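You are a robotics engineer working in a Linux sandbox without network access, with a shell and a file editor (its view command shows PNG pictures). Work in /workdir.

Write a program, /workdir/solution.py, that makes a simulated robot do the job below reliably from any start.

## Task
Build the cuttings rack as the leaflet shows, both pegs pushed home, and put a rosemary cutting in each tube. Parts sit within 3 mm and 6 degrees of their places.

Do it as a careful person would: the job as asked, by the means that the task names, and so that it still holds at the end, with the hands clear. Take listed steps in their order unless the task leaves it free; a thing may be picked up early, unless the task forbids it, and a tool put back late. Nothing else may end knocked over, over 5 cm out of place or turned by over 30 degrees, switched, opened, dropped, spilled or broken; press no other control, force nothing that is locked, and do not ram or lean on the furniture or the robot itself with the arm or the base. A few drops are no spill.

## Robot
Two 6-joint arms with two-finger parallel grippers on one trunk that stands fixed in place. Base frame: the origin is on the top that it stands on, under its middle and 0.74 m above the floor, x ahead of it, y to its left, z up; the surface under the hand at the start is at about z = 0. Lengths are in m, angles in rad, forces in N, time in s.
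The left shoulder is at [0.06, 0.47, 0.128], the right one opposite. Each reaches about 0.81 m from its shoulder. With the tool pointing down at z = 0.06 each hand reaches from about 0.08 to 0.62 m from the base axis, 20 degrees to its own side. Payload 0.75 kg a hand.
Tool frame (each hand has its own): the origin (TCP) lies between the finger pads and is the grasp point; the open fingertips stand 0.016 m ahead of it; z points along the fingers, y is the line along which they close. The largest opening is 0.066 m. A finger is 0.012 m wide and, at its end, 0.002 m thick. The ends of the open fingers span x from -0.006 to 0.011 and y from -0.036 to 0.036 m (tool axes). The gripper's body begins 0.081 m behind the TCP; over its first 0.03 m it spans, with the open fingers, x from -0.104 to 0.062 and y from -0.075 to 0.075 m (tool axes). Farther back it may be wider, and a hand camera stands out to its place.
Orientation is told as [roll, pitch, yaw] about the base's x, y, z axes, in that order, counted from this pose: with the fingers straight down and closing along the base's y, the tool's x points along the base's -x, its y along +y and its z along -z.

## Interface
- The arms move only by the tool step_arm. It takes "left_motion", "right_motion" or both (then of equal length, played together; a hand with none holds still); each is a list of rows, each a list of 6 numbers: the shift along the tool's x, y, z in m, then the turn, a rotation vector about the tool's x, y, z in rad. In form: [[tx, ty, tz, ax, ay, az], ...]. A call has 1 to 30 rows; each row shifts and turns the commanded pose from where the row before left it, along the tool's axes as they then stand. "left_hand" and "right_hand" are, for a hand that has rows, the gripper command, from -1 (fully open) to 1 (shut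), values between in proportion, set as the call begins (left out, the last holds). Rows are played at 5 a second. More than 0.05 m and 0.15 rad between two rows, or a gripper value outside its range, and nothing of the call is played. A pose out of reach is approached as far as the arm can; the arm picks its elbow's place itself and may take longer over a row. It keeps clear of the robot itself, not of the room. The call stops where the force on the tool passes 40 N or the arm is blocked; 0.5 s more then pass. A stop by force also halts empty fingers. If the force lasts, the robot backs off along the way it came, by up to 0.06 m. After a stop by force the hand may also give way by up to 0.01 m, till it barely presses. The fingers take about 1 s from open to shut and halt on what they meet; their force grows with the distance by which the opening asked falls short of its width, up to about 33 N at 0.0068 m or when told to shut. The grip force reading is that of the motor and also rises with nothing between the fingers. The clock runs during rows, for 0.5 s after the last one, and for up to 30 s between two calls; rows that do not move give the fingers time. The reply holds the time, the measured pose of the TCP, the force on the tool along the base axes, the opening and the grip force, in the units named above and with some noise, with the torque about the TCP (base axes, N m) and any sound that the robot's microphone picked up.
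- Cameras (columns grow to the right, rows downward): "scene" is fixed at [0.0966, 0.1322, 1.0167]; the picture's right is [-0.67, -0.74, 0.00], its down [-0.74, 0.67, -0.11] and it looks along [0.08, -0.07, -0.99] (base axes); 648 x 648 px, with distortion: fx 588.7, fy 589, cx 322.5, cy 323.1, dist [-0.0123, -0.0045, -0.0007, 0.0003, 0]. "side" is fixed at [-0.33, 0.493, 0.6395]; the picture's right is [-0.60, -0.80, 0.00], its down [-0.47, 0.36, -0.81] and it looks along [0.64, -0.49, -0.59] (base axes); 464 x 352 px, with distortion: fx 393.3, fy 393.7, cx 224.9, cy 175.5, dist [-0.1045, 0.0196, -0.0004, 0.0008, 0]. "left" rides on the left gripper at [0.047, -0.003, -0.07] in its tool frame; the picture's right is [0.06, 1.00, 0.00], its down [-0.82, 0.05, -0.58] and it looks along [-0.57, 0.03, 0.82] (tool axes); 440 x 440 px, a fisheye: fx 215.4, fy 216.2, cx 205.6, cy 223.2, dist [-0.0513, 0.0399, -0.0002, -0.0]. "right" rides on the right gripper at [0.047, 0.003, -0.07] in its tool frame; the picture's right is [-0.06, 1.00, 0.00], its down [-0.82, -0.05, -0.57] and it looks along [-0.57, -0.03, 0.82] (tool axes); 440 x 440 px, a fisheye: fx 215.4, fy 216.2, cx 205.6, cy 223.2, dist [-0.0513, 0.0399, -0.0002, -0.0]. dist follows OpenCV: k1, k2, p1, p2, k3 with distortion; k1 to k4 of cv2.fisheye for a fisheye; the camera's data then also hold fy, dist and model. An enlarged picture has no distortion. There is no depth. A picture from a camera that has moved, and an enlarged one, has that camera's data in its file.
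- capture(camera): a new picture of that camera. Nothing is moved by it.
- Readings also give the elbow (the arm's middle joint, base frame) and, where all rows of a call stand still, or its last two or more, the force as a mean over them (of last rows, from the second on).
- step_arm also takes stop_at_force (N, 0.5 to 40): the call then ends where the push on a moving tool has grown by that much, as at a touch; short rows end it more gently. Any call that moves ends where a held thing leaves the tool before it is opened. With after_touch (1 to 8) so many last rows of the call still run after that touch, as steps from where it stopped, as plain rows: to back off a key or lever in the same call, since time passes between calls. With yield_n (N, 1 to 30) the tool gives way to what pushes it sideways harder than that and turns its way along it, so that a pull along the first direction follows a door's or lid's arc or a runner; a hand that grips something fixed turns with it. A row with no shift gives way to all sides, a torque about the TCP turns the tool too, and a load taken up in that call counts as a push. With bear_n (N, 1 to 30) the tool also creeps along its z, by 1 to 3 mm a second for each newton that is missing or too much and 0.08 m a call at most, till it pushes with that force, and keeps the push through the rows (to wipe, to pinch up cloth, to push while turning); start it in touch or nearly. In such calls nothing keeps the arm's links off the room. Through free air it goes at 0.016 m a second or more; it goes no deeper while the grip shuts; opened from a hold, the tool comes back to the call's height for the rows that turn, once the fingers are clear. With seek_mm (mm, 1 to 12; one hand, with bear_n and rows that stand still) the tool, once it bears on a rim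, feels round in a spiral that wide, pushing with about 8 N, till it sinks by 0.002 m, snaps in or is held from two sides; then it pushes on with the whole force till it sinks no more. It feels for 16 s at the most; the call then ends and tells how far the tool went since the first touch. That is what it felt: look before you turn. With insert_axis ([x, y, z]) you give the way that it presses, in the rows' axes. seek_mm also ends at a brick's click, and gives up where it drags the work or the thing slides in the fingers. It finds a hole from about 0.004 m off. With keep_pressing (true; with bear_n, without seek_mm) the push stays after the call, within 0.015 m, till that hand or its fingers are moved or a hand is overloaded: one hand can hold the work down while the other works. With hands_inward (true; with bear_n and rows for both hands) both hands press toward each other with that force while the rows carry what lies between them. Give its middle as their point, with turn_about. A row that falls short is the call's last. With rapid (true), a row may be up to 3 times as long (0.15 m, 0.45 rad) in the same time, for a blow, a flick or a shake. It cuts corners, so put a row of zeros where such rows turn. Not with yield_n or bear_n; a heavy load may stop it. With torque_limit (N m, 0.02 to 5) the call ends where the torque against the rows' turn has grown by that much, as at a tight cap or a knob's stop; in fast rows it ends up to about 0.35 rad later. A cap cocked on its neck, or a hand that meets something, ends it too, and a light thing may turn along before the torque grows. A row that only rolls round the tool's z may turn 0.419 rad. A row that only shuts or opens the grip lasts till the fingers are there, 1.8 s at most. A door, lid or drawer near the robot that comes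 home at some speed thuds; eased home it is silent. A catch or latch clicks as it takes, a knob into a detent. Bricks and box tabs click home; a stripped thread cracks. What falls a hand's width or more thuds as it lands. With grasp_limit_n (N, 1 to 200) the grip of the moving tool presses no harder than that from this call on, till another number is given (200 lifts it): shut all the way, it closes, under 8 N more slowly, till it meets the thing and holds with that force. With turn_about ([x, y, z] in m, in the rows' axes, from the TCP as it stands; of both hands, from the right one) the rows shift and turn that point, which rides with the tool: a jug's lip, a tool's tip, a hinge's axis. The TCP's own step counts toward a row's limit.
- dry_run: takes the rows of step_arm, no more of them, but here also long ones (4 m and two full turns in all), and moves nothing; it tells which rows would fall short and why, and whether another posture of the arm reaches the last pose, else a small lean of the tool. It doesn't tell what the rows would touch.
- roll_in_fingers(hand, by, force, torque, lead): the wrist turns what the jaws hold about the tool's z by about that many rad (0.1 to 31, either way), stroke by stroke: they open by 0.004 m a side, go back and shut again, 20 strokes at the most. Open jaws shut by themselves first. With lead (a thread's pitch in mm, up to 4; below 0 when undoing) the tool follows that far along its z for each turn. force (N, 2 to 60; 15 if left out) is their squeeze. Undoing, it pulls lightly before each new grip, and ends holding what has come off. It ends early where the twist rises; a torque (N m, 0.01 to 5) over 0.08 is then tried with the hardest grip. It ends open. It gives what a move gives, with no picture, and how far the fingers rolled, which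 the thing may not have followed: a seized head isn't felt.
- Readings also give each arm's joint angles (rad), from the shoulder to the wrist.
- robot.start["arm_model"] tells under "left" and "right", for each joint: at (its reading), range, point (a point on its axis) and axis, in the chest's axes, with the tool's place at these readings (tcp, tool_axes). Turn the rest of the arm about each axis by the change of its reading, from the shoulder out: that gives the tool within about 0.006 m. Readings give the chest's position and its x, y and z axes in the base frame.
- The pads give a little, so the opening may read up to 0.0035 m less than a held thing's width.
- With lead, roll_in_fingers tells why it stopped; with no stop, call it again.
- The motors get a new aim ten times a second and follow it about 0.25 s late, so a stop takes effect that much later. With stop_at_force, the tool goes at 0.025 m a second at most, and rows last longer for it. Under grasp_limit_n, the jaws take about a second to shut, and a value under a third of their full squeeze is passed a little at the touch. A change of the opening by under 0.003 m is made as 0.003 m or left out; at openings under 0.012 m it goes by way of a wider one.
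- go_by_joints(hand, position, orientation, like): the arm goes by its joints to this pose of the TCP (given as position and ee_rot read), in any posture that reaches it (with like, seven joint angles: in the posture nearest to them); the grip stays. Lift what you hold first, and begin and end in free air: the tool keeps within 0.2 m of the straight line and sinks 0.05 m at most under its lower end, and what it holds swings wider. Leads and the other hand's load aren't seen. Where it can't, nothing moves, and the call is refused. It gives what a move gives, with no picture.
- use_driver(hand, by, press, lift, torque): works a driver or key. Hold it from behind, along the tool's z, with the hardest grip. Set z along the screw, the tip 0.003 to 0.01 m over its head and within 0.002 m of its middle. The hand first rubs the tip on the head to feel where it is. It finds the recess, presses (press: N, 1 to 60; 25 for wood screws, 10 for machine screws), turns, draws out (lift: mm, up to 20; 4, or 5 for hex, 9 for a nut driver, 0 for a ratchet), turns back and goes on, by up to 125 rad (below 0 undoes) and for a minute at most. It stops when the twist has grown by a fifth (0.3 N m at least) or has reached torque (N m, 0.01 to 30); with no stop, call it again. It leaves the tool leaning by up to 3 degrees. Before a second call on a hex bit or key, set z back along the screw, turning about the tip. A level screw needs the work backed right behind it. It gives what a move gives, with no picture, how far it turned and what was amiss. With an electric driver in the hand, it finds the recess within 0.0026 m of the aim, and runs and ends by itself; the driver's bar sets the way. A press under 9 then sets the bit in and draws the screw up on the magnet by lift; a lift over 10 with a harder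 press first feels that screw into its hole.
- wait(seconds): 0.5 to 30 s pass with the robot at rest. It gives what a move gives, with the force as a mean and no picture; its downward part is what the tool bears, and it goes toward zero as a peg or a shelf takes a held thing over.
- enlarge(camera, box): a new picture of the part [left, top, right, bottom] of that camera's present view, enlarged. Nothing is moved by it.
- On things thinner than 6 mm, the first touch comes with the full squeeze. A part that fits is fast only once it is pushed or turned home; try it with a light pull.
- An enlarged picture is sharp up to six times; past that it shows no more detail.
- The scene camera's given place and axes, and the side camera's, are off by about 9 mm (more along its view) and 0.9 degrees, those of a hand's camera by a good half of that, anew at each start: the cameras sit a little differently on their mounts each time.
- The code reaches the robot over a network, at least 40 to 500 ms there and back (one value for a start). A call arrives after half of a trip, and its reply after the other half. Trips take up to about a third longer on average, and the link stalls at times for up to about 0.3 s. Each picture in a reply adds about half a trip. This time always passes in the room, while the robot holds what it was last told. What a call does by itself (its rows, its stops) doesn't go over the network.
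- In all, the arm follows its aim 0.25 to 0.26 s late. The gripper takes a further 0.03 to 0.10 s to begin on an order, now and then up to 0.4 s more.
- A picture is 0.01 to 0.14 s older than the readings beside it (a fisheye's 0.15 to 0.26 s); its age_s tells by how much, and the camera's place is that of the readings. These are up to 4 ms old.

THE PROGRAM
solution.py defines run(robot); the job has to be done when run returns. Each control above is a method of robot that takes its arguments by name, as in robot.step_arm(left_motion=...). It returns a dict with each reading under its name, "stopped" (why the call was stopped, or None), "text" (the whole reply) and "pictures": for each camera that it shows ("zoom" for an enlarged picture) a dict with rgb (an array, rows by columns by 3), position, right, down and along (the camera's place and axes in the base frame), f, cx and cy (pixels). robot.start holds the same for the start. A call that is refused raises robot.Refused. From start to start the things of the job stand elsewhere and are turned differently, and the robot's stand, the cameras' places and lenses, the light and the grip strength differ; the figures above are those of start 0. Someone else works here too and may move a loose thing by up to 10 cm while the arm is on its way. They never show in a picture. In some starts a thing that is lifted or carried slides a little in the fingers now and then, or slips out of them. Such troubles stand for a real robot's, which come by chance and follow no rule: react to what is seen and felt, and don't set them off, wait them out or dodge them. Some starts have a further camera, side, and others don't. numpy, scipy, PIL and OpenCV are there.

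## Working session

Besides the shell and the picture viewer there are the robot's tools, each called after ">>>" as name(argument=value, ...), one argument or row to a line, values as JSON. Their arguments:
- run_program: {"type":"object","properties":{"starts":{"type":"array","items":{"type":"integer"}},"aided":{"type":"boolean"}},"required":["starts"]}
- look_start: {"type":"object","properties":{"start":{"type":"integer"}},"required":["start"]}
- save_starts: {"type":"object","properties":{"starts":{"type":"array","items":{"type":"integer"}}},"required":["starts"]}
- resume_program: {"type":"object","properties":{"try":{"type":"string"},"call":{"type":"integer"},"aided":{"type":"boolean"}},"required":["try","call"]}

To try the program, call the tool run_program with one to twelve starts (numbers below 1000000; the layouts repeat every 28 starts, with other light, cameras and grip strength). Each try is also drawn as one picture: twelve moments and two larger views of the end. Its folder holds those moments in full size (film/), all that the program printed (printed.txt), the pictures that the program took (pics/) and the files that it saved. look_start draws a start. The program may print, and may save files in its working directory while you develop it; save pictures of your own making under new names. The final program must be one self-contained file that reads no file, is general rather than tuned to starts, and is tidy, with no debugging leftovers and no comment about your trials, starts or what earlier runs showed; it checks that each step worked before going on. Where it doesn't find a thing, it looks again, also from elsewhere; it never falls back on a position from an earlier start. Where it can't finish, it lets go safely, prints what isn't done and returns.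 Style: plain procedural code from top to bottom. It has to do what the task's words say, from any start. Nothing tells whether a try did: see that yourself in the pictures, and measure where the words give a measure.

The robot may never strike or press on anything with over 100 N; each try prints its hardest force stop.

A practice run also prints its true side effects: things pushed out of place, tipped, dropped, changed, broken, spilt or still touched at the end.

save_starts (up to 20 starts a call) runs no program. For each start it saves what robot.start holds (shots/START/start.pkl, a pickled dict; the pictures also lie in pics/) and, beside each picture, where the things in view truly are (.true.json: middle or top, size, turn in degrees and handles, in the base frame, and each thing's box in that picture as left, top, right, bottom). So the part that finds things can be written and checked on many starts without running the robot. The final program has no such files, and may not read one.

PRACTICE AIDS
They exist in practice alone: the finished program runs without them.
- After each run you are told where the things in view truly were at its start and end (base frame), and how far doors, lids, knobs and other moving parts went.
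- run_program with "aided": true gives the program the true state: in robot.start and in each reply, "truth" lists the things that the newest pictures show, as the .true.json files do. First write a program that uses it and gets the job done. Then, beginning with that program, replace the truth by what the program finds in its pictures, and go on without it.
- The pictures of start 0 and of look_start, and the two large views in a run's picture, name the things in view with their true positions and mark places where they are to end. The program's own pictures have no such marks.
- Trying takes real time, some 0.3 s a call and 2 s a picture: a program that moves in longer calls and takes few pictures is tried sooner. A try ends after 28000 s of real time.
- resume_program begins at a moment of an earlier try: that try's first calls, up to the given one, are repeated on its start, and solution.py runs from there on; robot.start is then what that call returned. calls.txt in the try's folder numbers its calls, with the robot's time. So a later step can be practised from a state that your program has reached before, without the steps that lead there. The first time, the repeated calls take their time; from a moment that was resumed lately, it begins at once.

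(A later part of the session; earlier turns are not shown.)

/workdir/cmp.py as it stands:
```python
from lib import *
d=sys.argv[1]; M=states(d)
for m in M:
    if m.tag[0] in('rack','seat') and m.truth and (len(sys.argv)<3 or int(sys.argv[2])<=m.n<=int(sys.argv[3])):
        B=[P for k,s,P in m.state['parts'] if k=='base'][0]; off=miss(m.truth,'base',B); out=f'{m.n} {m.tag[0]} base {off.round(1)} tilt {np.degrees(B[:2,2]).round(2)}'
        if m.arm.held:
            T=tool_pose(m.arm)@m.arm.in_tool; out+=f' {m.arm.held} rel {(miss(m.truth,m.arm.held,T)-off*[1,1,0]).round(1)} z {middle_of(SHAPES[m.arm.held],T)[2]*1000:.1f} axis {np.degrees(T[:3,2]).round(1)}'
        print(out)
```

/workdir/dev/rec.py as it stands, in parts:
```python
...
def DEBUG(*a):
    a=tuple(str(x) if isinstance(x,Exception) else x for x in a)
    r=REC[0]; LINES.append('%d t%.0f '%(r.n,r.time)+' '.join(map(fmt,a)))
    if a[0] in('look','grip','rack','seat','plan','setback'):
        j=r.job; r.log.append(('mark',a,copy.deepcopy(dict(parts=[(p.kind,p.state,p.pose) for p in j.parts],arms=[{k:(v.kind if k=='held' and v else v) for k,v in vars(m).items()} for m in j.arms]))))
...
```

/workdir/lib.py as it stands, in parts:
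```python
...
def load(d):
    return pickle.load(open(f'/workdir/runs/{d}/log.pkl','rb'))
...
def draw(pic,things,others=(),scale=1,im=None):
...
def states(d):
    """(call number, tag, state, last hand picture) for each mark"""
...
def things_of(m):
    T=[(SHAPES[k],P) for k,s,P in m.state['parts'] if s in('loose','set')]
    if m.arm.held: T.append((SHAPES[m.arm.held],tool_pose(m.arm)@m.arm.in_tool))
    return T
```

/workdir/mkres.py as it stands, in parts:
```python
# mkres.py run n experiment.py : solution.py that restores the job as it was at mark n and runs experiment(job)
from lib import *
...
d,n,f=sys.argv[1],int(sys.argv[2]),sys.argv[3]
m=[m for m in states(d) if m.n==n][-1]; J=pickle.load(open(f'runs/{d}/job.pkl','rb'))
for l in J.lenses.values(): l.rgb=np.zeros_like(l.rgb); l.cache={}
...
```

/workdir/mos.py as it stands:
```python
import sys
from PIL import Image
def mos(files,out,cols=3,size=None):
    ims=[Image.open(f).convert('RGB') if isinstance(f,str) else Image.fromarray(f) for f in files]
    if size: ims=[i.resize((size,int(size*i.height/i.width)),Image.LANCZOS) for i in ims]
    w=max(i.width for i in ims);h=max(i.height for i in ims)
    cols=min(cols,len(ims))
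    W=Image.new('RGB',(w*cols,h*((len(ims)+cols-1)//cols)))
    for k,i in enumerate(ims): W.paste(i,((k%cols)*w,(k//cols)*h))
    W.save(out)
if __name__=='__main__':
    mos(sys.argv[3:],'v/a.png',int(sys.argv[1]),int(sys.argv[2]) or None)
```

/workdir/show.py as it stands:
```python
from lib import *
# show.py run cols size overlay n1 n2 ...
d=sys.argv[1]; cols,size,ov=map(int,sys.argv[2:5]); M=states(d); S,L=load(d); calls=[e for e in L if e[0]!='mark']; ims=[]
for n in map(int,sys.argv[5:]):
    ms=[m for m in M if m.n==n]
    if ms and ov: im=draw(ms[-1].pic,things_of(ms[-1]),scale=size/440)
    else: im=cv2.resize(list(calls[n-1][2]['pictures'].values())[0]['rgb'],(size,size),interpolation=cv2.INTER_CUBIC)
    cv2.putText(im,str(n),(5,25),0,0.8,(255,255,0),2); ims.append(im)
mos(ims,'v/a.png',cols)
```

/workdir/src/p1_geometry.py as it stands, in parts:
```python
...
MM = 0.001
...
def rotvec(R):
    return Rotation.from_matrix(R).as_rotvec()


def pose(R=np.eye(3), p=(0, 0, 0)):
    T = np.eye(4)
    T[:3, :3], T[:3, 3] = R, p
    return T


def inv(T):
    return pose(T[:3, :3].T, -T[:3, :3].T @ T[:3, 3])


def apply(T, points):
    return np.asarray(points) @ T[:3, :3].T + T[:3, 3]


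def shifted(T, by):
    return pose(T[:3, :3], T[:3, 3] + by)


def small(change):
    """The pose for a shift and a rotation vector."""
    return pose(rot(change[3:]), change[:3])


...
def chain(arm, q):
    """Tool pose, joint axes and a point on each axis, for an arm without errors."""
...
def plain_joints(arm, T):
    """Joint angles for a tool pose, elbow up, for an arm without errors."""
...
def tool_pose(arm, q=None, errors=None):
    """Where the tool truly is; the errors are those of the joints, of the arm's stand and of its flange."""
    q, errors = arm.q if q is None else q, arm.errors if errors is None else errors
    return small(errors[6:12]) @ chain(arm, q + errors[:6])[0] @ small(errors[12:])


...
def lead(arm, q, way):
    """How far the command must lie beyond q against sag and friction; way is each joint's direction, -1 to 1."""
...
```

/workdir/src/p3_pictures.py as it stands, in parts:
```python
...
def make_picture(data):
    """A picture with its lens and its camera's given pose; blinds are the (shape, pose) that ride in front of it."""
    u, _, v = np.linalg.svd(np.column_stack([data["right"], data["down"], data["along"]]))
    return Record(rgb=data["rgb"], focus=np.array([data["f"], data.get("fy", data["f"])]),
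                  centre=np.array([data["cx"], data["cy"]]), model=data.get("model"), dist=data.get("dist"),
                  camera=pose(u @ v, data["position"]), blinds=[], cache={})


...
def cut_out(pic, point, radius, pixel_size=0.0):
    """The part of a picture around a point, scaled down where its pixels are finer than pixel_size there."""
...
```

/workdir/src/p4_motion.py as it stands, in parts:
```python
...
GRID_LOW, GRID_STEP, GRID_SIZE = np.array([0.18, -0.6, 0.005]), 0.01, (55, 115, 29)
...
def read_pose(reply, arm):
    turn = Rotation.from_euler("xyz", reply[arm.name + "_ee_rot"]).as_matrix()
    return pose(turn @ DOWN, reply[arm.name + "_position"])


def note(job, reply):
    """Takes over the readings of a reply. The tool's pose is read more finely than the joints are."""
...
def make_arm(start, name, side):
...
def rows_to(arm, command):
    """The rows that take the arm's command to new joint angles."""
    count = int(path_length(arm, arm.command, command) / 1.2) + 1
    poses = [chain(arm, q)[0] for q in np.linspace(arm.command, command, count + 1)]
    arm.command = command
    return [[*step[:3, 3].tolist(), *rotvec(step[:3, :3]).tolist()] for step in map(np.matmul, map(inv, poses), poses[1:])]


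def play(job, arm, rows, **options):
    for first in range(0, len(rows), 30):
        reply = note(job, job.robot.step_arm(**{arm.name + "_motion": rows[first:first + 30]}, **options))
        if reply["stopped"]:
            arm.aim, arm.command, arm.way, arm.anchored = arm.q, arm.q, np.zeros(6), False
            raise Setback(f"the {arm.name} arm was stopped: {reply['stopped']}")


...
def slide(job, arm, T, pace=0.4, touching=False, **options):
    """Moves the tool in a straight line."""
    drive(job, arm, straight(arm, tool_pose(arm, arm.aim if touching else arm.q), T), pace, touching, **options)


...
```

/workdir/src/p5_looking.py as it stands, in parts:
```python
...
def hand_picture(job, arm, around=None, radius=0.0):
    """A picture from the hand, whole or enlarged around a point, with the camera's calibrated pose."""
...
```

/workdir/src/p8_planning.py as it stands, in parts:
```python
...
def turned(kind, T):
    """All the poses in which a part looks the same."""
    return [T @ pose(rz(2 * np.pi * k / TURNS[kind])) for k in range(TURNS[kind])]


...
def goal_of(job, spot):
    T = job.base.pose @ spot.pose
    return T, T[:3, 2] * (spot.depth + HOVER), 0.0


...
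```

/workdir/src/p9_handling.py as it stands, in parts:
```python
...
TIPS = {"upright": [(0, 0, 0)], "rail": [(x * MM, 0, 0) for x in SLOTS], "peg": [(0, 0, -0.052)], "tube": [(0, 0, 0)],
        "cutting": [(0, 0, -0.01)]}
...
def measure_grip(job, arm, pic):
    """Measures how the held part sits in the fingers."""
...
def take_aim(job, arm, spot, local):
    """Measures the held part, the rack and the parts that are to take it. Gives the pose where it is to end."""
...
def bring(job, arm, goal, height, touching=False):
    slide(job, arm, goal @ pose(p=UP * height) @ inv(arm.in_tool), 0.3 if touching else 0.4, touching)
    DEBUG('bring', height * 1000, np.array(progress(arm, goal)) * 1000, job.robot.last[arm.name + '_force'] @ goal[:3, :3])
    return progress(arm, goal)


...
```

```bash
cd /workdir; python - <<'E'
s=open('mkres.py').read()
s=s.replace("J=pickle.load(open(f'runs/{d}/job.pkl','rb'))","import os\nJ=pickle.load(open(f'runs/{d}/job.pkl','rb')) if os.path.exists(f'runs/{d}/job.pkl') else Record(lenses={k:make_picture(v) for k,v in load(d)[0]['pictures'].items()},clutter=np.zeros(GRID_SIZE) + GRID_LOW[2] + GRID_STEP * np.arange(GRID_SIZE[2]) - 0.03)")
open('mkres.py','w').write(s)
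E
python show.py 016_start7 3 440 0 55 57 59 64 71 118 2>&1 | tail -3; grep capture runs/016_start7/calls.txt | sed -n 17,36p | tr '\n' ' '
```

```text
    else: im=cv2.resize(list(calls[n-1][2]['pictures'].values())[0]['rgb'],(size,size),interpolation=cv2.INTER_CUBIC)
                        ~~~~~~~~~~~~~~~~~~~~~~~~~~~~~~~~~~~~~~~~^^^
IndexError: list index out of range
48 145.0 s capture 51 148.6 s capture 57 157.8 s capture 59 160.3 s capture 61 162.3 s capture 68 172.8 s capture 73 179.9 s capture 77 190.9 s capture 80 194.6 s capture 86 203.8 s capture 88 206.8 s capture 90 208.9 s capture 97 219.4 s capture 102 226.3 s capture 105 234.1 s capture 108 237.4 s capture 114 246.5 s capture 116 250.6 s capture 118 252.7 s capture 136 287.7 s capture 
```

```bash
cd /workdir; cat > dev/x2.py <<'E'
def experiment(job):
    arm=job.arms[1]; spot=job.places[2]
    now=tool_pose(arm)@arm.in_tool
    local=inv(job.base.pose)@max(turned('rail',goal_of(job,spot)[0]),key=lambda T:np.trace(T[:3,:3].T@now[:3,:3]))
    goal=take_aim(job,arm,spot,local)
    for h in (44,40): bring(job,arm,goal,h*MM)
    for h in (34,30,24,19): bring(job,arm,goal,h*MM,True)
    for dx,dy in [(0,0),(1,0),(-1,0),(0,1),(0,-1),(2,0),(-2,0),(0,2),(0,-2),(0,0),(1,0),(-1,0),(0,1),(0,-1),(0.5,0),(-0.5,0),(0,0)]:
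        g=goal@pose(p=(dx*MM,dy*MM,0))
        bring(job,arm,g,0.023,True); bring(job,arm,g,0.0185,True); a=(inv(goal)@tool_pose(arm)@arm.in_tool)
        bring(job,arm,g,0.013,True); b=(inv(goal)@tool_pose(arm)@arm.in_tool)
        pic=hand_picture(job,arm); old=arm.in_tool; measure_grip(job,arm,pic); c=(inv(goal)@tool_pose(arm)@arm.in_tool)
        DEBUG('trial',dx,dy,'before',a[:3,3]*1000,np.degrees(rotvec(a[:3,:3])),'after',c[:3,3]*1000,np.degrees(rotvec(c[:3,:3])),'ends',apply(c,TIPS['rail'])[:,2]*1000)
    hand_picture(job,arm,apply(job.base.pose,(0.125,0,0.1)),0.03); hand_picture(job,arm,apply(job.base.pose,(-0.125,0,0.1)),0.03)
E
python mkres.py 016_start7 118 dev/x2.py; python show.py 016_start7 3 440 0 48 51 57 68 73 118
```

```text
(no output)
```

>>> resume_program(
  try="016_start7",
  call=118,
  aided=true,
)

```text
start 7: the program ran to its end; ended at 355 s after 78 calls; force stops 0; side effects: rack rail is still touched; picture: runs/017_start7/film.png
truly, at the start (base frame, m): slate base middle [0.282, -0.103, 0.012], turned -94.0 degrees; oak rail middle [0.4, -0.108, 0.008], turned -89.0 degrees; oak upright middle [0.376, 0.115, 0.081], turned -90.0 degrees; walnut peg middle [0.264, 0.117, 0.05], turned -63.0 degrees; clear tube middle [0.226, 0.175, 0.067], turned -90.0 degrees; clear tube middle [0.286, 0.175, 0.067], turned -90.0 degrees; clear tube middle [0.346, 0.175, 0.067], turned -90.0 degrees; clear tube middle [0.406, 0.175, 0.067], turned -90.0 degrees; oak upright middle [0.376, -0.315, 0.091], turned -90.0 degrees; walnut peg middle [0.28, -0.323, 0.06], turned -87.0 degrees; corked cutting middle [0.473, -0.456, 0.015], turned -10.0 degrees; corked cutting middle [0.196, -0.082, 0.014], turned -55.0 degrees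; corked cutting middle [0.072, -0.141, 0.015], turned -119.0 degrees; corked cutting middle [0.293, -0.483, 0.015], turned 137.0 degrees; rack leaflet middle [0.581, -0.114, 0.133], turned -90.0 degrees; water tank middle [0.399, -0.505, 0.05], turned -90.0 degrees
truly, at the end (base frame, m): slate base middle [0.282, -0.103, 0.012], turned -94.0 degrees; oak rail middle [0.283, -0.1, 0.109], turned -94.0 degrees; oak upright middle [0.291, 0.023, 0.065], turned -94.0 degrees; walnut peg middle [0.264, 0.117, 0.05], turned -63.0 degrees; clear tube middle [0.226, 0.175, 0.067], turned -90.0 degrees; clear tube middle [0.286, 0.175, 0.067], turned -90.0 degrees; clear tube middle [0.346, 0.175, 0.067], turned -90.0 degrees; clear tube middle [0.406, 0.175, 0.067], turned -90.0 degrees; oak upright middle [0.274, -0.226, 0.065], turned -94.0 degrees; walnut peg middle [0.28, -0.323, 0.06], turned -87.0 degrees; corked cutting middle [0.473, -0.456, 0.015], turned -10.0 degrees; corked cutting middle [0.196, -0.082, 0.014], turned -55.0 degrees; corked cutting middle [0.072, -0.141, 0.015], turned -119.0 degrees; corked cutting middle [0.293, -0.483, 0.015], turned 137.0 degrees; rack leaflet middle [0.581, -0.114, 0.133], turned -90.0 degrees; water tank middle [0.399, -0.505, 0.05], turned -90.0 degrees
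t 354.1 234
```

View /workdir/v/a.png

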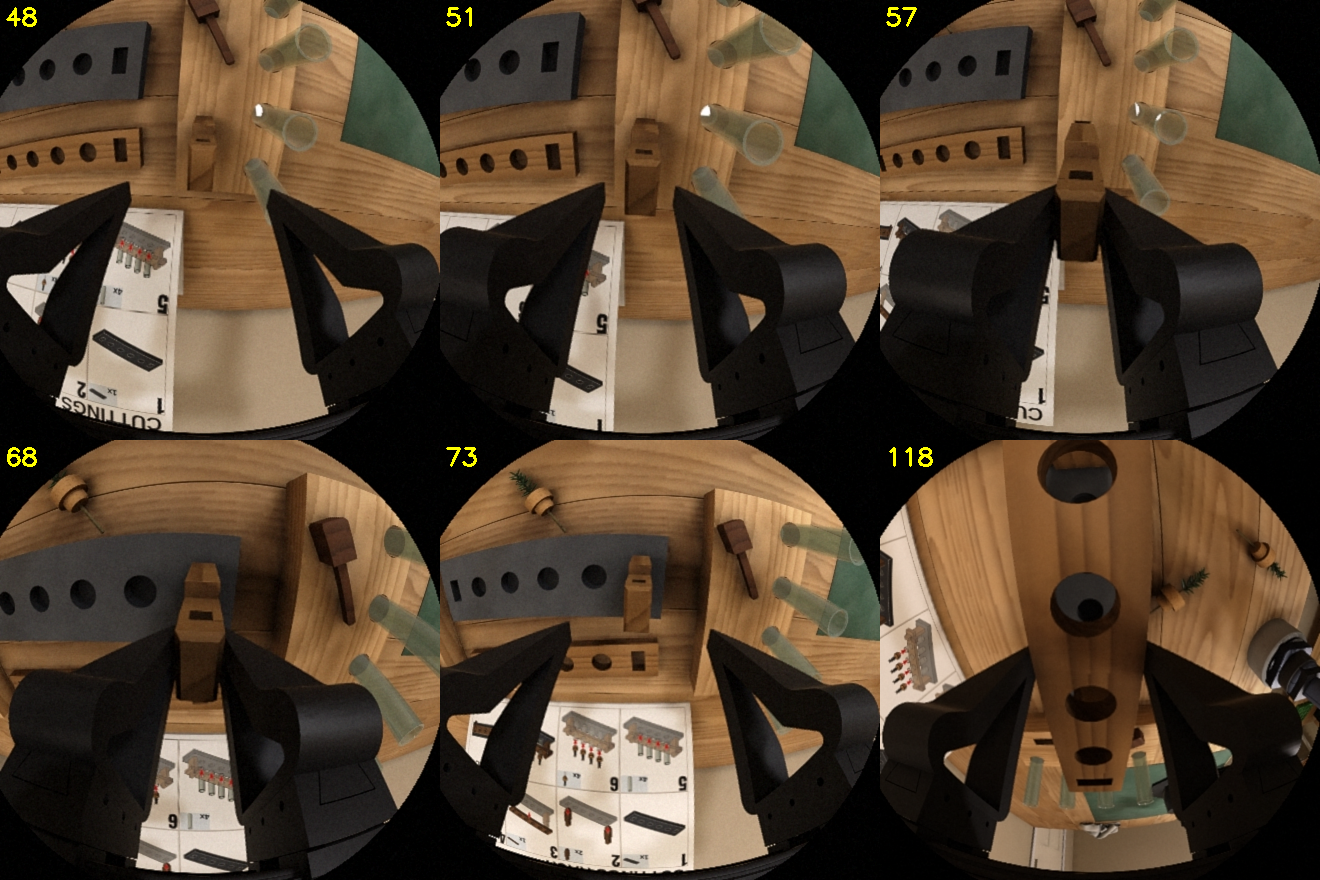

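```bash
cd /workdir; grep -E "trial|bring 13" runs/017_start7/debug.txt | cut -c1-200; python - <<'E'
from lib import *
S,L=load('017_start7'); ims=[list(r['pictures'].values())[0]['rgb'] for n,k,r in L if n=='enlarge']
mos(ims,'v/a.png',2,600)
E
```

```text
128 t268 bring 13.00 [12.64  1.04] [0.19 0.21 1.4 ]
129 t268 trial 0 0 before [ 0.2  -0.36 17.52] [-0.12 -0.12 -0.02] after [ 0.68 -0.71 12.64] [-0.08 -0.11 -0.02] ends [12.39 12.89]
132 t274 bring 13.00 [17.09  1.28] [ 0.18  0.31 16.3 ]
133 t274 trial 1 0 before [ 0.74 -0.69 17.05] [-0.08 -0.06  0.05] after [ 1.88 -0.67 17.16] [-0.2  -0.04 -0.05] ends [17.08 17.25]
136 t279 bring 13.00 [11.96  0.68] [ 1.61 -0.13  1.  ]
137 t279 trial -1 0 before [ 0.24 -0.6  16.96] [-0.03 -0.16 -0.05] after [-0.49 -0.27 11.97] [-0.06 -0.06 -0.06] ends [11.84 12.1 ]
140 t284 bring 13.00 [11.67  0.58] [ 1.53 -0.63  1.5 ]
141 t284 trial 0 1 before [-0.23  0.61 17.77] [-0.17  0.06 -0.04] after [-0.2   0.6  11.68] [-0.2   0.01 -0.06] ends [11.71 11.65]
144 t290 bring 13.00 [12.13  0.46] [ 0.84 -0.86  1.7 ]
145 t290 trial 0 -1 before [-0.24 -0.79 15.53] [ 0.04  0.18 -0.03] after [-0.24 -0.71 12.12] [ 0.05  0.18 -0.06] ends [12.51 11.73]
148 t295 bring 13.00 [17.3   1.75] [ 3.67 -1.44 17.2 ]
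149 t295 trial 2 0 before [ 2.2  -0.4  17.49] [-0.05 -0.11 -0.1 ] after [ 3.48 -0.65 17.37] [-0.35 -0.13 -0.04] ends [17.08 17.66]
152 t301 bring 13.00 [12.45  0.94] [ 0.94 -0.76  1.6 ]
153 t301 trial -2 0 before [-0.   -0.38 16.77] [-0.17 -0.13 -0.15] after [-1.26  0.2  12.45] [-0.29  0.05 -0.14] ends [12.55 12.35]
156 t306 bring 13.00 [12.24  2.13] [0.89 0.14 1.1 ]
157 t306 trial 0 2 before [-0.32  0.91 15.27] [-0.17  0.05 -0.24] after [ 0.49  0.5  12.24] [-0.26 -0.17 -0.26] ends [11.88 12.6 ]
160 t312 bring 13.00 [12.19  0.85] [ 1.63 -0.53  0.6 ]
161 t312 trial 0 -2 before [-0.02 -2.24 17.79] [-0.14  0.16 -0.11] after [-0.09 -2.56 12.18] [-0.13  0.18 -0.12] ends [12.58 11.78]
164 t317 bring 13.00 [12.42  0.75] [ 1.94 -0.81  1.6 ]
165 t317 trial 0 0 before [-0.46 -0.13 15.75] [-0.25  0.08 -0.23] after [-0.01 -0.44 12.45] [-0.21 -0.41 -0.16] ends [11.56 13.34]
168 t322 bring 13.00 [17.34  2.92] [ 2.2 -0.1 17.7]
169 t322 trial 1 0 before [ 2.42 -0.73 18.6 ] [-0.1  -0.17 -0.24] after [ 3.51 -1.01 17.39] [-0.2  -0.12 -0.1 ] ends [17.13 17.66]
172 t328 bring 13.00 [12.23  2.07] [-0.06 -0.9   1.5 ]
173 t328 trial -1 0 before [-0.13 -1.31 16.59] [-0.2  0.1 -0.1] after [ 0.64 -1.05 12.25] [-0.09  0.17 -0.09] ends [12.62 11.87]
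176 t333 bring 13.00 [12.11  2.18] [ 0.22 -0.49  1.3 ]
177 t333 trial 0 1 before [ 1.01 -0.43 16.53] [-0.14  0.06 -0.19] after [ 0.93 -0.47 12.11] [-0.18  0.22 -0.21] ends [12.59 11.62]
180 t338 bring 13.00 [17.25  2.9 ] [ 1.95  0.99 16.6 ]
181 t338 trial 0 -1 before [ 1.46 -1.52 17.79] [-0.17  0.04 -0.08] after [ 2.83 -1.05 17.31] [-0.19 -0.12 -0.08] ends [17.05 17.58]
184 t344 bring 13.00 [17.37  1.91] [ 1.1  -0.05 17.9 ]
185 t344 trial 0.50 0 before [ 1.65 -0.66 17.31] [-0.31 -0.01 -0.09] after [ 2.18 -0.57 17.38] [-0.3  -0.07 -0.1 ] ends [17.21 17.54]
188 t349 bring 13.00 [17.13  2.88] [ 0.89  0.24 16.5 ]
189 t349 trial -0.50 0 before [ 0.76 -0.51 17.69] [-0.19  0.04 -0.09] after [ 2.08 -0.88 17.22] [-0.29 -0.15 -0.09] ends [16.9  17.55]
192 t354 bring 13.00 [17.26  3.84] [ 2.59  0.32 16.6 ]
193 t354 trial 0 0 before [ 1.42 -0.61 17.03] [-0.3  -0.03 -0.21] after [ 3.56 -0.72 17.31] [-0.38 -0.13 -0.2 ] ends [17.01 17.6 ]
```

View /workdir/v/a.png

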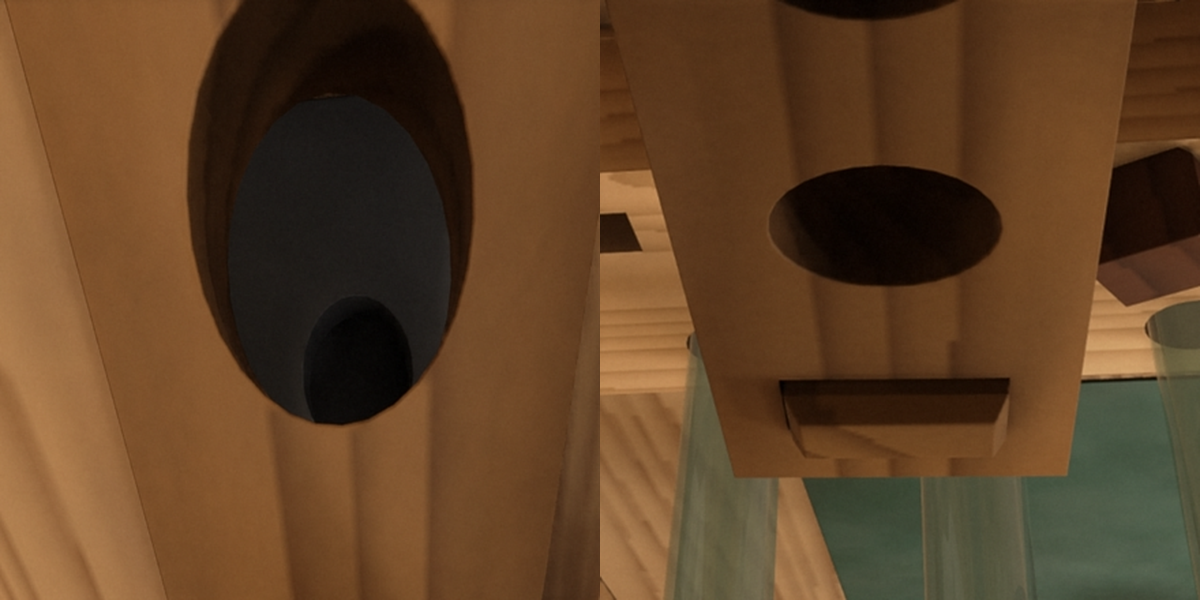

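```bash
cd /workdir; python cmp.py 016_start4 220 360; python - <<'E'
from lib import *
M=states('016_start4'); ims=[]
for n in (303,339,355):
    m=[m for m in M if m.n==n][-1]; T=tool_pose(m.arm)@m.arm.in_tool; c=cut_out(m.pic,apply(T,(0,0,0.05)),0.05)
    s=440/c.rgb.shape[0]
    ims.append(cv2.resize(c.rgb,(440,440),interpolation=cv2.INTER_CUBIC)); ims.append(cv2.resize(draw(c,things_of(m),scale=s),(440,440)))
mos(ims[::2]+ims[1::2],'v/a.png',3)
E
```

```text
229 rack base [-1.3 -3.5  0. ] tilt [0. 0.] tube rel [-0.6  1.4  0.7] z 186.7 axis [-0.5  0.4 57.3]
231 rack base [-1.  -2.5  0. ] tilt [0. 0.] tube rel [-1.7 -0.1  1.1] z 177.1 axis [-0.1  0.6 57.3]
251 rack base [-1.3 -2.9  0. ] tilt [0. 0.]
251 seat base [-0.8 -2.7  0.3] tilt [-0.02  0.01]
265 rack base [-0.8 -2.7  0. ] tilt [0. 0.] tube rel [-0.2 -0.3  0.8] z 185.8 axis [-0.   0.8 57.3]
267 rack base [-1.  -2.8  0. ] tilt [0. 0.] tube rel [-0.2  0.5  1.7] z 174.7 axis [-0.2  0.3 57.3]
287 rack base [-0.7 -3.1  0. ] tilt [0. 0.]
287 seat base [-0.8 -3.2  0.5] tilt [-0.03 -0.02]
301 rack base [-0.8 -3.2  0. ] tilt [0. 0.] tube rel [-0.   0.9  0.8] z 185.8 axis [ 0.7 -0.  57.3]
303 rack base [-0.7 -2.9  0. ] tilt [0. 0.] tube rel [-0.2  0.2  1.4] z 176.4 axis [-0.6  0.2 57.3]
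323 rack base [-0.8 -3.2  0. ] tilt [0. 0.]
323 seat base [-0.7 -3.1  0.8] tilt [-0.01 -0.01]
337 rack base [-0.7 -3.1  0. ] tilt [0. 0.] tube rel [1.2 0.1 1.2] z 188.2 axis [-0.1  0.8 57.3]
339 rack base [-0.7 -3.4  0. ] tilt [0. 0.] tube rel [0.8 0.7 0.9] z 174.9 axis [-0.3  0.3 57.3]
```

View /workdir/v/a.png

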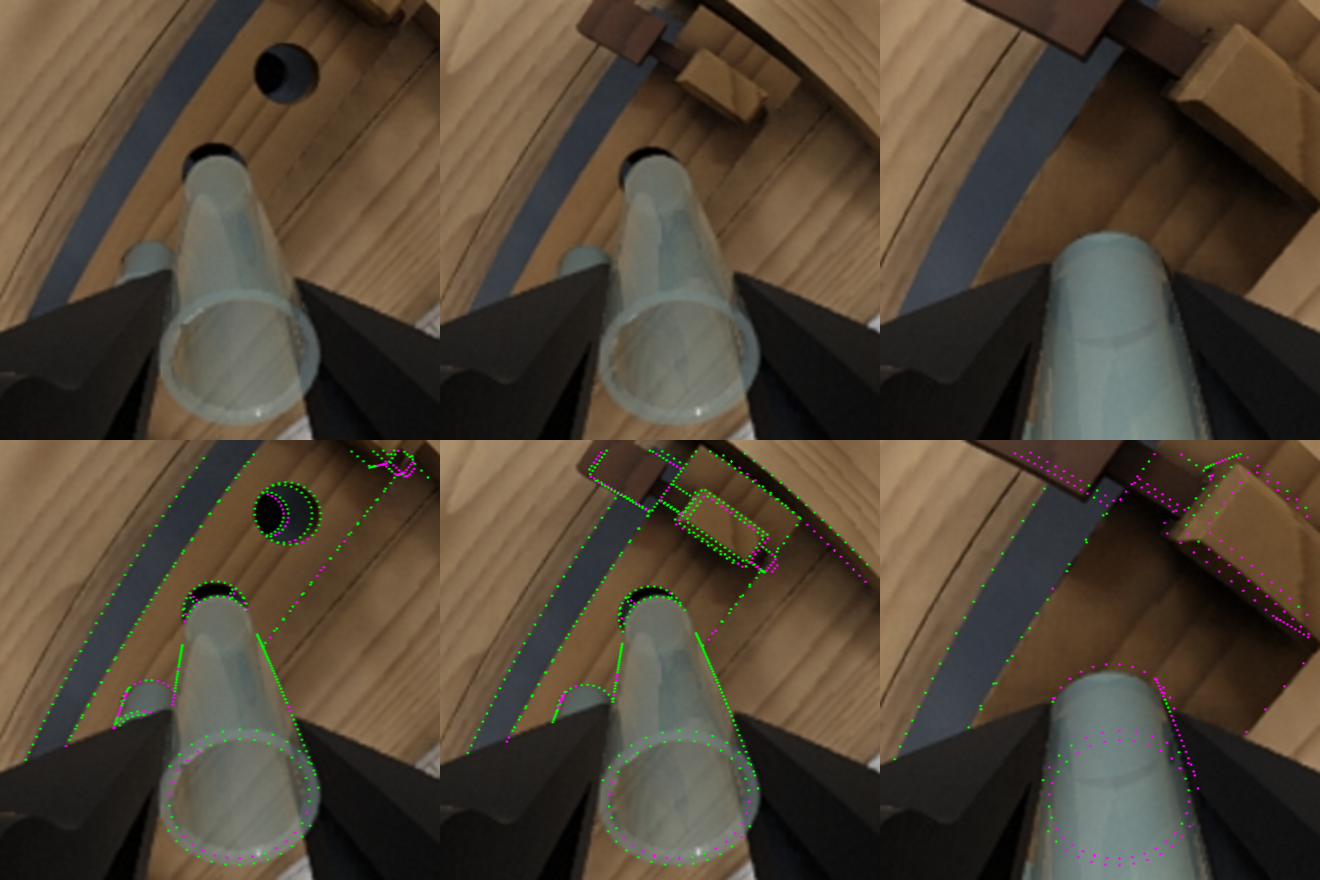

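```bash
cd /workdir; cat > fr2.py <<'E'
from lib import *
def moves(d,name):
    S,L=load(d); i=name=='right'; arm=make_arm(S,name,1 if i else -1); T=None; out=[]; n=0
    for nm,k,r in L:
        if nm=='mark':
            if T is None: T=chain(arm,r['arms'][i]['command'])[0]
            continue
        n+=1
        if 'left_position' not in r: continue
        q=plain_joints(arm,read_pose(r,arm))
        if nm=='go_by_joints' and k['hand']==name or r['stopped']: T=None
        if T is not None and name+'_motion' in k:
            for row in k[name+'_motion']: T=T@small(np.array(row))
            out.append((n,plain_joints(arm,T),q,q-arm.q,r[name+'_force'],r['time']))
        arm.q=q
    return arm,out
if __name__=='__main__':
  arm,out=moves(sys.argv[1],sys.argv[2])
  for n,c,q,dq,F,t in out:
    if int(sys.argv[3])<=n<=int(sys.argv[4]):
        r=(c-q-lead(arm,q,0))*1000
        print(n,' '.join('%7.1f:%5.1f'%(d*1000,x) for d,x in zip(dq,r)),F)
  print('model friction',(lead(arm,q,1)-lead(arm,q,0))*1000)
E
python fr2.py 017_start7 right 0 45; python fr2.py 016_start4 left 214 300
```

```text
2    -0.3: -2.1     6.3: 19.7     6.2:  1.7     1.2: -2.0    -4.0: -1.4    -0.5:  0.5 [0.7, 0.8, 1.7]
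3     0.2: -2.3     1.7:  1.9     7.4:  7.6    -1.0: -1.0    -7.3: -8.9     0.5: -0.1 [1.9, 1.8, 1.6]
4    -0.3: -2.0     4.1: 20.1    27.4: -0.6    -2.8:  1.9   -32.9:  0.0     0.9: -1.1 [1.5, 0.8, 1.1]
5     0.1: -2.1     1.8: 21.2     7.6:  1.2    -0.0:  1.9    -9.4: -2.8     0.3: -1.5 [1.3, 1.6, 1.6]
6     0.2: -2.3     5.0: 20.9    14.6:  0.1    -0.1:  2.0   -19.6: -1.6    -0.4: -1.3 [1.0, 1.2, 1.6]
7     0.3: -2.7     7.4: 17.7     7.9:  3.2    -0.1:  2.1   -15.3: -1.5     0.6: -2.0 [0.6, 0.7, 1.4]
8    -1.1: -1.6    -2.7:-19.3    -2.2:-16.7     2.7: -0.6    10.8:  9.5    -2.0:  0.1 [-0.3, 0.3, -4.3]
9    -0.0: -1.6     0.8: 20.0     5.8:  0.7    -0.4: -0.2   -14.7:  0.9     0.3: -0.4 [-0.3, 0.6, 1.7]
10    -1.4: -0.3     6.2: 18.7     7.6:  4.8     2.3: -2.5   -13.8: -1.9    -1.8:  1.3 [-0.2, 0.2, 1.4]
12     0.9: -0.9    -2.5:-21.2   -21.6:-12.4    -3.4:  2.5    34.8:  4.1     1.3:  0.5 [0.8, 0.9, -4.7]
13    -0.6: -0.3    -0.7: 19.6    11.1: -0.3     2.9: -0.5   -20.2:  1.1    -2.0:  2.3 [1.2, -0.3, 7.1]
14     1.0: -1.4    -1.9: 26.3     2.5:  9.0     0.5: -1.0    -8.2: -7.3     3.0: -0.9 [-0.3, 0.2, 16.3]
16    -4.1: -3.5    -4.7:-24.2     0.3:-10.8     5.5: -0.4    16.1:  4.4    -5.8: -1.8 [1.6, 0.8, -3.7]
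17     0.6: -1.3    -0.2: 16.1     7.8:  4.6    -1.6: -2.2   -19.7:  0.8     1.4:  0.0 [1.5, 3.9, 11.1]
18    -0.0: -1.3     2.0: 19.0    14.3:  2.0    -0.1: -2.0   -16.3:  0.5     0.2: -0.4 [0.2, 1.6, 1.0]
20     3.8:  0.5    -4.2:-21.3   -19.2:-14.6    -3.5:  2.6    34.1:  5.3     4.3:  1.6 [-0.2, -0.6, -5.4]
21    -0.2: -2.2    -0.9: 19.7     6.7:  1.9     0.6:  2.0   -15.6: -2.4    -0.1: -1.9 [-0.3, 0.4, 1.0]
22     0.0: -2.2     5.6: 19.0    12.8:  0.8    -0.1:  2.2   -18.4: -0.6     0.3: -2.4 [0.7, 1.5, 1.5]
24    -4.7: -4.6    -6.1:-16.5   -16.3:-22.9     2.9: -1.0    28.2: 13.6    -5.9: -3.5 [-1.5, 1.0, -5.6]
25     0.5: -2.2     7.6: 16.1     0.8: -0.5    -0.5: -0.4    -9.8:  0.1     0.8: -1.1 [-1.6, -3.6, -0.5]
26     0.2: -2.5     3.0: 18.1     7.3:  3.8    -0.0: -0.3   -10.3: -6.2     0.3: -1.6 [0.9, 0.8, 1.7]
28     3.1:  1.7    -0.8:-21.8   -24.8:-12.6    -0.6: -0.2    33.3:  2.4     2.9:  3.6 [0.1, -0.7, -4.5]
29    -0.2: -1.0    -1.1: 19.5     9.1:  1.5     1.1: -1.2   -20.9:  0.0     0.8: -0.9 [0.7, 0.6, 3.1]
30     1.1: -2.1    -2.8: 27.1     4.8:  8.6    -0.3: -0.9   -12.2: -4.3     0.4: -1.5 [1.6, 3.6, 17.2]
32    -5.4: -5.8    -9.8:-24.5     6.7:  4.8     1.3:  5.4    16.1:  3.9    -4.0: -7.3 [3.3, 6.5, -2.2]
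33     0.9: -3.8     0.9: 14.6     8.6:  6.1     1.6:  0.5   -21.1:  1.7     0.7: -4.9 [1.8, 4.0, 9.8]
34     0.8: -4.7    -1.0: 20.5    16.5:  1.2    -1.9:  2.5   -16.4:  1.4     1.6: -6.8 [0.8, 0.9, 1.6]
36     1.8:  2.1    -0.0:-23.5   -23.1:-11.9     1.2:  2.5    33.9:  5.0     1.1:  1.9 [0.8, -1.0, -5.2]
37    -0.3: -0.6    -0.2: 16.7    13.7: -2.4     0.5:  2.0   -23.3:  5.0     1.9: -3.6 [2.0, 1.5, 1.1]
38    -0.0: -0.6     2.6: 19.2     6.7:  2.6     0.0:  2.0   -13.8:  2.1     0.1: -4.1 [-0.1, 0.9, 1.1]
40    -7.4: -4.3    -1.7:-18.7   -26.9:-13.6     1.1:  0.5    40.2:  4.3   -10.2: -4.8 [-1.4, 1.2, -3.9]
41     1.5: -2.9     3.4: 18.1     5.1:  4.5    -1.8:  2.4   -13.9: -5.0     2.2: -3.9 [0.0, 0.4, 1.7]
42    -0.7: -2.2     5.4: 17.7    11.4:  4.7    -0.0:  2.5   -16.8: -4.9    -0.6: -3.7 [0.6, 1.6, 0.6]
44     5.1: -0.2    -9.9:-20.8    -6.6:-18.8     1.1:  1.1    22.8: 10.2     6.6: -1.8 [-0.3, -0.3, -4.8]
45     0.1: -3.2     0.2: 19.0     8.5: -4.2    -2.2:  3.5   -17.7:  4.6     1.0: -6.5 [0.5, 2.3, 1.7]
model friction [ 2.9   18.036  6.681  3.4    4.8    3.4  ]
214     0.2: -1.5     0.3: 12.6    -0.2:-12.8     0.0:  2.1    -0.0:  3.7     0.2: -1.3 [-0.8, -0.9, 0.4]
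217   928.1:  0.7     3.6:  9.9   472.6:  3.8    24.5: -0.6  -728.0: -4.9    34.0: -5.4 [-0.6, 0.8, 1.8]
219     0.3:  0.5    -0.3: 10.2     2.0:  1.9    -0.1: -0.6    -1.6: -3.3     0.3: -5.7 [0.8, -0.3, 2.2]
220     4.3: -5.5    35.3: 12.0    66.5:  7.8   -16.5:  0.4  -119.1:-12.2     3.9:-10.0 [0.9, -0.1, 2.4]
222    -3.9: -8.1    20.7: 11.2    29.0:  5.6    10.6:  3.1   -57.9: -8.6    -9.9: -7.4 [-0.4, -1.7, 2.1]
223    -8.0: -2.9    15.1: 17.2    20.6:  0.3     0.2: -5.4   -39.7: -5.8    -0.5:  1.7 [1.7, -0.2, 3.6]
224     4.6:  0.1    21.8: 17.2     7.9:  0.6    -1.9: -5.2   -27.7: -6.0     7.3: -3.4 [0.5, 0.2, 1.7]
225     2.5: -2.4     3.6: 13.5     3.0: -2.5    -2.1: -3.1    -3.5: -2.5    -3.0: -0.4 [-0.3, -0.2, 3.5]
226     5.5: -8.2   -72.6:-11.3  -202.2:-10.8    -2.2:  7.4   276.8: -0.1    -0.8:-14.3 [-0.3, 0.1, -3.7]
228   795.6: -0.2   584.6: 19.9  -809.8:-12.7    -7.2:  0.0   221.6:  5.2    56.0: -5.2 [-3.4, 6.7, -4.1]
230    -5.3: -5.2     0.3:  3.1    31.6:  7.3    11.2:  1.2   -31.5: -2.0   -13.1: -3.0 [1.6, -3.1, 2.1]
232    -0.0: -1.2     0.9:  2.5    18.8:  6.6    -5.4: -4.2   -12.7: -2.6    15.7: -1.0 [2.2, -3.8, 2.6]
233    -0.2: -0.9    -0.5:  2.6    13.1:  8.1     0.6: -1.9   -12.7: -2.9     1.5: -6.2 [1.1, -3.6, 3.2]
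234     0.1: -1.1     0.1:  2.4    25.2:  4.3     0.2: -2.2   -23.3:  0.4     0.0: -5.7 [2.0, -4.1, 2.9]
235     0.8: -1.9    -0.5:  3.0    12.8:  4.7    -0.2: -2.1   -12.2: -0.6     0.8: -6.2 [1.9, -4.5, 1.9]
236     1.1: -3.0    -0.2:  4.6    35.0:  4.5    -0.5: -1.9   -36.8:  0.1     1.0: -6.2 [2.5, -2.4, 2.3]
237    -0.7: -2.3    14.2: 14.4    47.3: 12.8     0.3: -2.8   -50.5:-10.6    -0.7: -3.9 [0.9, -1.9, 2.7]
238    -0.3: -1.9    11.4: 12.9    49.1: 16.8     0.2: -3.7   -60.5:-13.1    -0.6: -1.4 [1.4, -0.9, 2.7]
239     0.4: -2.2     7.5: 15.3    38.2: 14.9    -0.2: -4.1   -47.8:-11.8     0.3: -0.2 [1.2, -1.2, 2.3]
240    -0.1: -2.1     4.1: 15.1    13.5: 12.9     0.3: -4.6   -15.6:-11.5    -0.2:  0.5 [1.0, -1.4, 1.9]
241     0.7: -2.8     1.2: 17.1    12.0:  9.9    -2.6: -2.1   -14.9: -8.8     1.8: -1.0 [0.5, -1.9, 2.5]
242    -0.6: -2.2     5.8: 16.4    13.4:  9.5     0.2: -2.6   -19.2: -7.8    -0.7:  0.4 [0.5, -0.8, 2.1]
243    -0.4: -1.8     2.5: 21.4     9.2: 17.2     0.9: -3.9   -25.8: -6.2    -1.2:  2.4 [1.5, -2.6, 12.4]
245     1.2: -2.3   -26.3: -7.9    46.6: 14.7    -5.1: -0.5   -55.3:-10.5    11.5: -2.4 [2.9, -3.6, 4.3]
247     0.0: -2.5    -1.1:  2.9     1.2: -1.4     0.8: -1.4     3.9: -2.0    -1.3: -2.6 [-1.0, 1.4, -2.5]
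248     0.1: -2.6     0.2:  2.7    -0.6: -0.8    -0.0: -1.4     0.4: -2.5     0.1: -2.7 [0.1, -0.1, 0.5]
249     6.3: -2.0   -98.3:-18.5   -56.0: -5.5     2.8: -2.2   159.0:  2.3    -0.9: -3.6 [-0.3, 0.6, -4.4]
250    -0.5: -1.5    -3.3:-15.2     0.9: -6.4    -0.3: -1.9    -1.5:  3.9    -0.4: -3.2 [0.4, -2.0, -2.1]
252    -0.0: -1.5     0.3:-15.4    -2.1: -4.2     1.0: -2.9     0.8:  3.1    -0.5: -2.7 [0.6, -1.9, -1.3]
253  -872.8: -5.6  -127.5:-12.7   146.8:  1.1    30.5: -0.6   295.9:  2.7  -143.8: -6.7 [4.3, -1.5, -0.6]
255     0.3: -5.9    -1.3:-11.4     1.9: -0.8    -2.1:  1.5     1.4:  1.3    -1.3: -5.4 [4.0, -1.1, -0.5]
256     5.2: -2.9     7.1: 18.7    93.2: -0.7   -10.5: -0.1  -128.9: -5.9     7.1: -3.1 [1.3, 0.2, 3.0]
258    -1.7: -4.7     8.0: 16.9    27.3:  2.8     9.9: -0.6   -41.9:-11.6    -5.5: -1.4 [0.9, -0.5, 1.7]
259     0.7: -5.5     9.0: 17.9    25.0: -0.1    -9.1: -1.2   -39.5: -7.7     6.7: -4.7 [1.0, -0.3, 2.5]
260     0.2: -5.8     6.0: 21.8    19.5: -4.8     5.8:  2.3   -30.3: -2.2    -2.5:-10.7 [0.3, 0.0, 3.4]
261    -0.1: -5.7     2.5: 19.3     1.0: -5.8    -0.0:  2.3    -2.6:  0.4     1.9:-12.5 [-1.3, 0.6, 4.3]
262    -2.1: -3.0   -63.0: -6.7  -184.1:-21.7     0.5: -0.9   246.2:  6.5     2.2: -9.9 [-0.5, -0.8, -4.1]
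264   805.4: -4.6   257.3: 16.5  -481.6: -9.8     9.7: -0.6   224.5:  6.4    61.4: -8.8 [-4.5, 5.0, -4.2]
266    -0.3: -7.4    -0.0:  1.0    37.3:  2.6    -8.8: -3.8   -30.7:  1.2   -10.9: -6.1 [2.0, -4.2, 2.9]
268    -0.4: -7.0    -0.1:  1.0    16.1:  3.9     2.0: -1.8    -9.3: -2.9     6.4: -1.1 [1.5, -2.0, 2.7]
269     0.1: -7.1    -0.3:  0.6    10.8:  8.9    -0.0: -1.8   -10.5: -7.4    -0.2: -3.6 [1.4, -4.2, 2.2]
270     0.1: -7.1    -0.8:  0.6    28.1:  5.4    -1.0: -0.7   -27.4: -3.6     1.2: -4.8 [1.8, -3.9, 2.7]
271    -0.5: -6.6     1.4: -1.0    14.0:  5.1     0.0: -0.8   -15.4: -1.7    -0.9: -3.9 [2.5, -3.7, 2.7]
272    -0.5: -6.1    -0.5: -0.1    34.5:  6.8     1.0: -1.8   -34.0: -4.2     0.5: -4.4 [1.0, -4.1, 2.4]
273     0.4: -6.4    14.1:  8.1    47.7: 16.8    -0.7: -1.1   -52.8:-13.1     0.9: -5.3 [0.8, -2.2, 1.9]
274    -0.7: -5.6     2.6: 13.8    59.1: 12.7     1.0: -2.1   -68.9: -7.7     5.2:-10.5 [1.6, -1.6, 2.6]
275     0.9: -6.4     8.7: 14.1    40.7:  9.6    -1.7: -0.4   -46.3: -8.0    -0.1:-10.4 [0.6, -1.5, 1.9]
276    -0.0: -6.4     1.5: 16.0    12.1:  9.4     0.0: -0.4   -14.7: -8.8     1.6:-12.0 [1.0, -1.7, 2.5]
277     0.4: -6.8     5.1: 13.9     5.4: 13.3     0.1: -0.5   -10.5:-10.5     0.1:-12.1 [0.5, -0.9, 3.0]
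278    -0.1: -6.7     2.6: 16.0    17.3:  9.5     0.1: -0.6   -20.0: -8.9    -0.7:-11.4 [1.1, -1.4, 1.3]
279    -0.6: -6.1     3.4: 19.4     8.0: 18.9    -0.3: -0.3   -23.4: -9.7    -1.1:-10.3 [1.5, -3.2, 13.6]
281     1.9: -6.8   -27.5: -2.7    42.8:  9.2    -4.2: -2.1   -49.2: -4.9     1.8:-10.1 [2.3, -4.8, 6.7]
283    -0.5: -6.0    -0.7:  2.6     0.8: -1.1     1.0: -2.3    -1.1:  0.7    -0.8: -4.2 [-0.6, 0.6, -1.1]
284    -0.0: -5.9    -0.5:  3.1    -2.1:  1.0     2.1: -4.5     3.5: -2.8    -0.6: -3.6 [-2.1, 4.7, -1.1]
285     0.6: -6.7   -45.4:-19.6  -137.7: -2.5    -1.0: -0.3   187.0: -0.7     5.7:-10.5 [-0.3, 0.9, -3.2]
286    -0.1: -6.6    -0.7:-18.9    -1.3: -1.2     2.9: -3.1    -0.2: -0.5     1.5:-11.9 [0.2, -1.9, -1.6]
288    -0.5: -6.1    -0.4:-18.5    -1.1: -0.1     1.0: -4.1     0.4: -0.9    -0.7:-11.3 [0.4, -2.3, -1.2]
289  -682.5: -8.2  -560.9: -9.3   651.8:  1.6     4.8: -4.9   -24.7: -5.6    51.1: -5.6 [3.8, -3.6, 0.9]
291    -1.9: -6.3    -5.8: -3.7     4.8: -3.2    -0.3: -4.6    -3.2: -2.4     5.1:-10.7 [2.3, -0.9, -0.4]
292    10.2: -5.3     9.3: 19.4    91.1: -1.1    -4.3: -8.3  -121.1: -6.3    -1.7:-12.5 [1.7, -0.8, 2.9]
294    -0.0: -8.8    21.4: 13.7    25.4:  0.0    -8.5: -3.8   -41.0: -8.1     1.4:-10.1 [1.3, -0.9, 3.1]
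295     4.1:-13.1     3.8: 20.3    25.4: -1.7     4.7: -0.0   -37.7: -8.4     1.7:-11.9 [1.1, -0.4, 2.0]
296    -8.4: -7.8    18.5: 16.2    13.0:  2.7     0.5: -5.0   -30.3: -8.7    -9.3: -6.0 [0.5, -0.8, 2.6]
297    -0.1: -7.6     2.1: 14.1     2.1:  0.5     0.4: -5.5    -0.2: -8.5    -0.3: -5.7 [0.2, -0.4, 10.6]
298     3.1: -9.3   -67.3: -7.4  -204.0:-13.5    -1.9: -0.8   271.1:  1.8    10.5:-15.9 [0.5, 0.7, -3.1]
300   611.9: -0.4   470.4: 12.1  -644.3:  5.5    11.4: -4.4   186.6:-11.5  -127.6:-11.3 [-1.0, 2.8, -0.6]
model friction [ 2.9   15.553  6.742  3.4    4.8    3.4  ]
```

```bash
cd /workdir; cat > dev/x3.py <<'E'
def experiment(job):
    arm=job.arms[1]
    slide(job,arm,shifted(tool_pose(arm),(0,0,0.07)))
    T0=tool_pose(arm)
    def rep(tag): 
        T=tool_pose(arm); DEBUG(tag,(T-T0)[:3,3]*1000,(arm.command-arm.q-lead(arm,arm.q,0))*1000)
    rows=rows_to(arm,arm.q+lead(arm,arm.q,0)); play(job,arm,rows); rep('centre')
    for k in range(12): play(job,arm,[[0.0]*6]); rep('one')
    for k in range(5): play(job,arm,[[0.0]*6]*12); rep('twelve')
    for k in range(5): note(job,job.robot.wait(seconds=1.0)); rep('wait')
    for rounds in range(2):
        play(job,arm,[[0,0,-0.01,0,0,0]]*3); rep('up')
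        for k in range(14): play(job,arm,[[0,0,0.002,0,0,0]] if rounds else [[0,0,0.0004,0,0,0]]*5); rep('down')
E
python mkres.py 016_start7 118 dev/x3.py
```

```text
(no output)
```

>>> resume_program(
  try="016_start7",
  call=118,
)

```text
start 7: the program ran to its end; ended at 328 s after 55 calls; force stops 0; side effects: rack rail is still touched; picture: runs/018_start7/film.png
truly, at the start (base frame, m): slate base middle [0.282, -0.103, 0.012], turned -94.0 degrees; oak rail middle [0.4, -0.108, 0.008], turned -89.0 degrees; oak upright middle [0.376, 0.115, 0.081], turned -90.0 degrees; walnut peg middle [0.264, 0.117, 0.05], turned -63.0 degrees; clear tube middle [0.226, 0.175, 0.067], turned -90.0 degrees; clear tube middle [0.286, 0.175, 0.067], turned -90.0 degrees; clear tube middle [0.346, 0.175, 0.067], turned -90.0 degrees; clear tube middle [0.406, 0.175, 0.067], turned -90.0 degrees; oak upright middle [0.376, -0.315, 0.091], turned -90.0 degrees; walnut peg middle [0.28, -0.323, 0.06], turned -87.0 degrees; corked cutting middle [0.473, -0.456, 0.015], turned -10.0 degrees; corked cutting middle [0.196, -0.082, 0.014], turned -55.0 degrees; corked cutting middle [0.072, -0.141, 0.015], turned -119.0 degrees; corked cutting middle [0.293, -0.483, 0.015], turned 137.0 degrees; rack leaflet middle [0.581, -0.114, 0.133], turned -90.0 degrees; water tank middle [0.399, -0.505, 0.05], turned -90.0 degrees
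truly, at the end (base frame, m): slate base middle [0.282, -0.103, 0.012], turned -94.0 degrees; oak rail middle [0.281, -0.102, 0.216], turned -94.0 degrees; oak upright middle [0.29, 0.021, 0.065], turned -94.0 degrees; walnut peg middle [0.264, 0.117, 0.05], turned -63.0 degrees; clear tube middle [0.226, 0.175, 0.067], turned -90.0 degrees; clear tube middle [0.286, 0.175, 0.067], turned -90.0 degrees; clear tube middle [0.346, 0.175, 0.067], turned -90.0 degrees; clear tube middle [0.406, 0.175, 0.067], turned -90.0 degrees; oak upright middle [0.274, -0.228, 0.065], turned -94.0 degrees; walnut peg middle [0.28, -0.323, 0.06], turned -87.0 degrees; corked cutting middle [0.473, -0.456, 0.015], turned -10.0 degrees; corked cutting middle [0.196, -0.082, 0.014], turned -55.0 degrees; corked cutting middle [0.072, -0.141, 0.015], turned -119.0 degrees; corked cutting middle [0.293, -0.483, 0.015], turned 137.0 degrees; rack leaflet middle [0.581, -0.114, 0.133], turned -90.0 degrees
t 327.4 124
```

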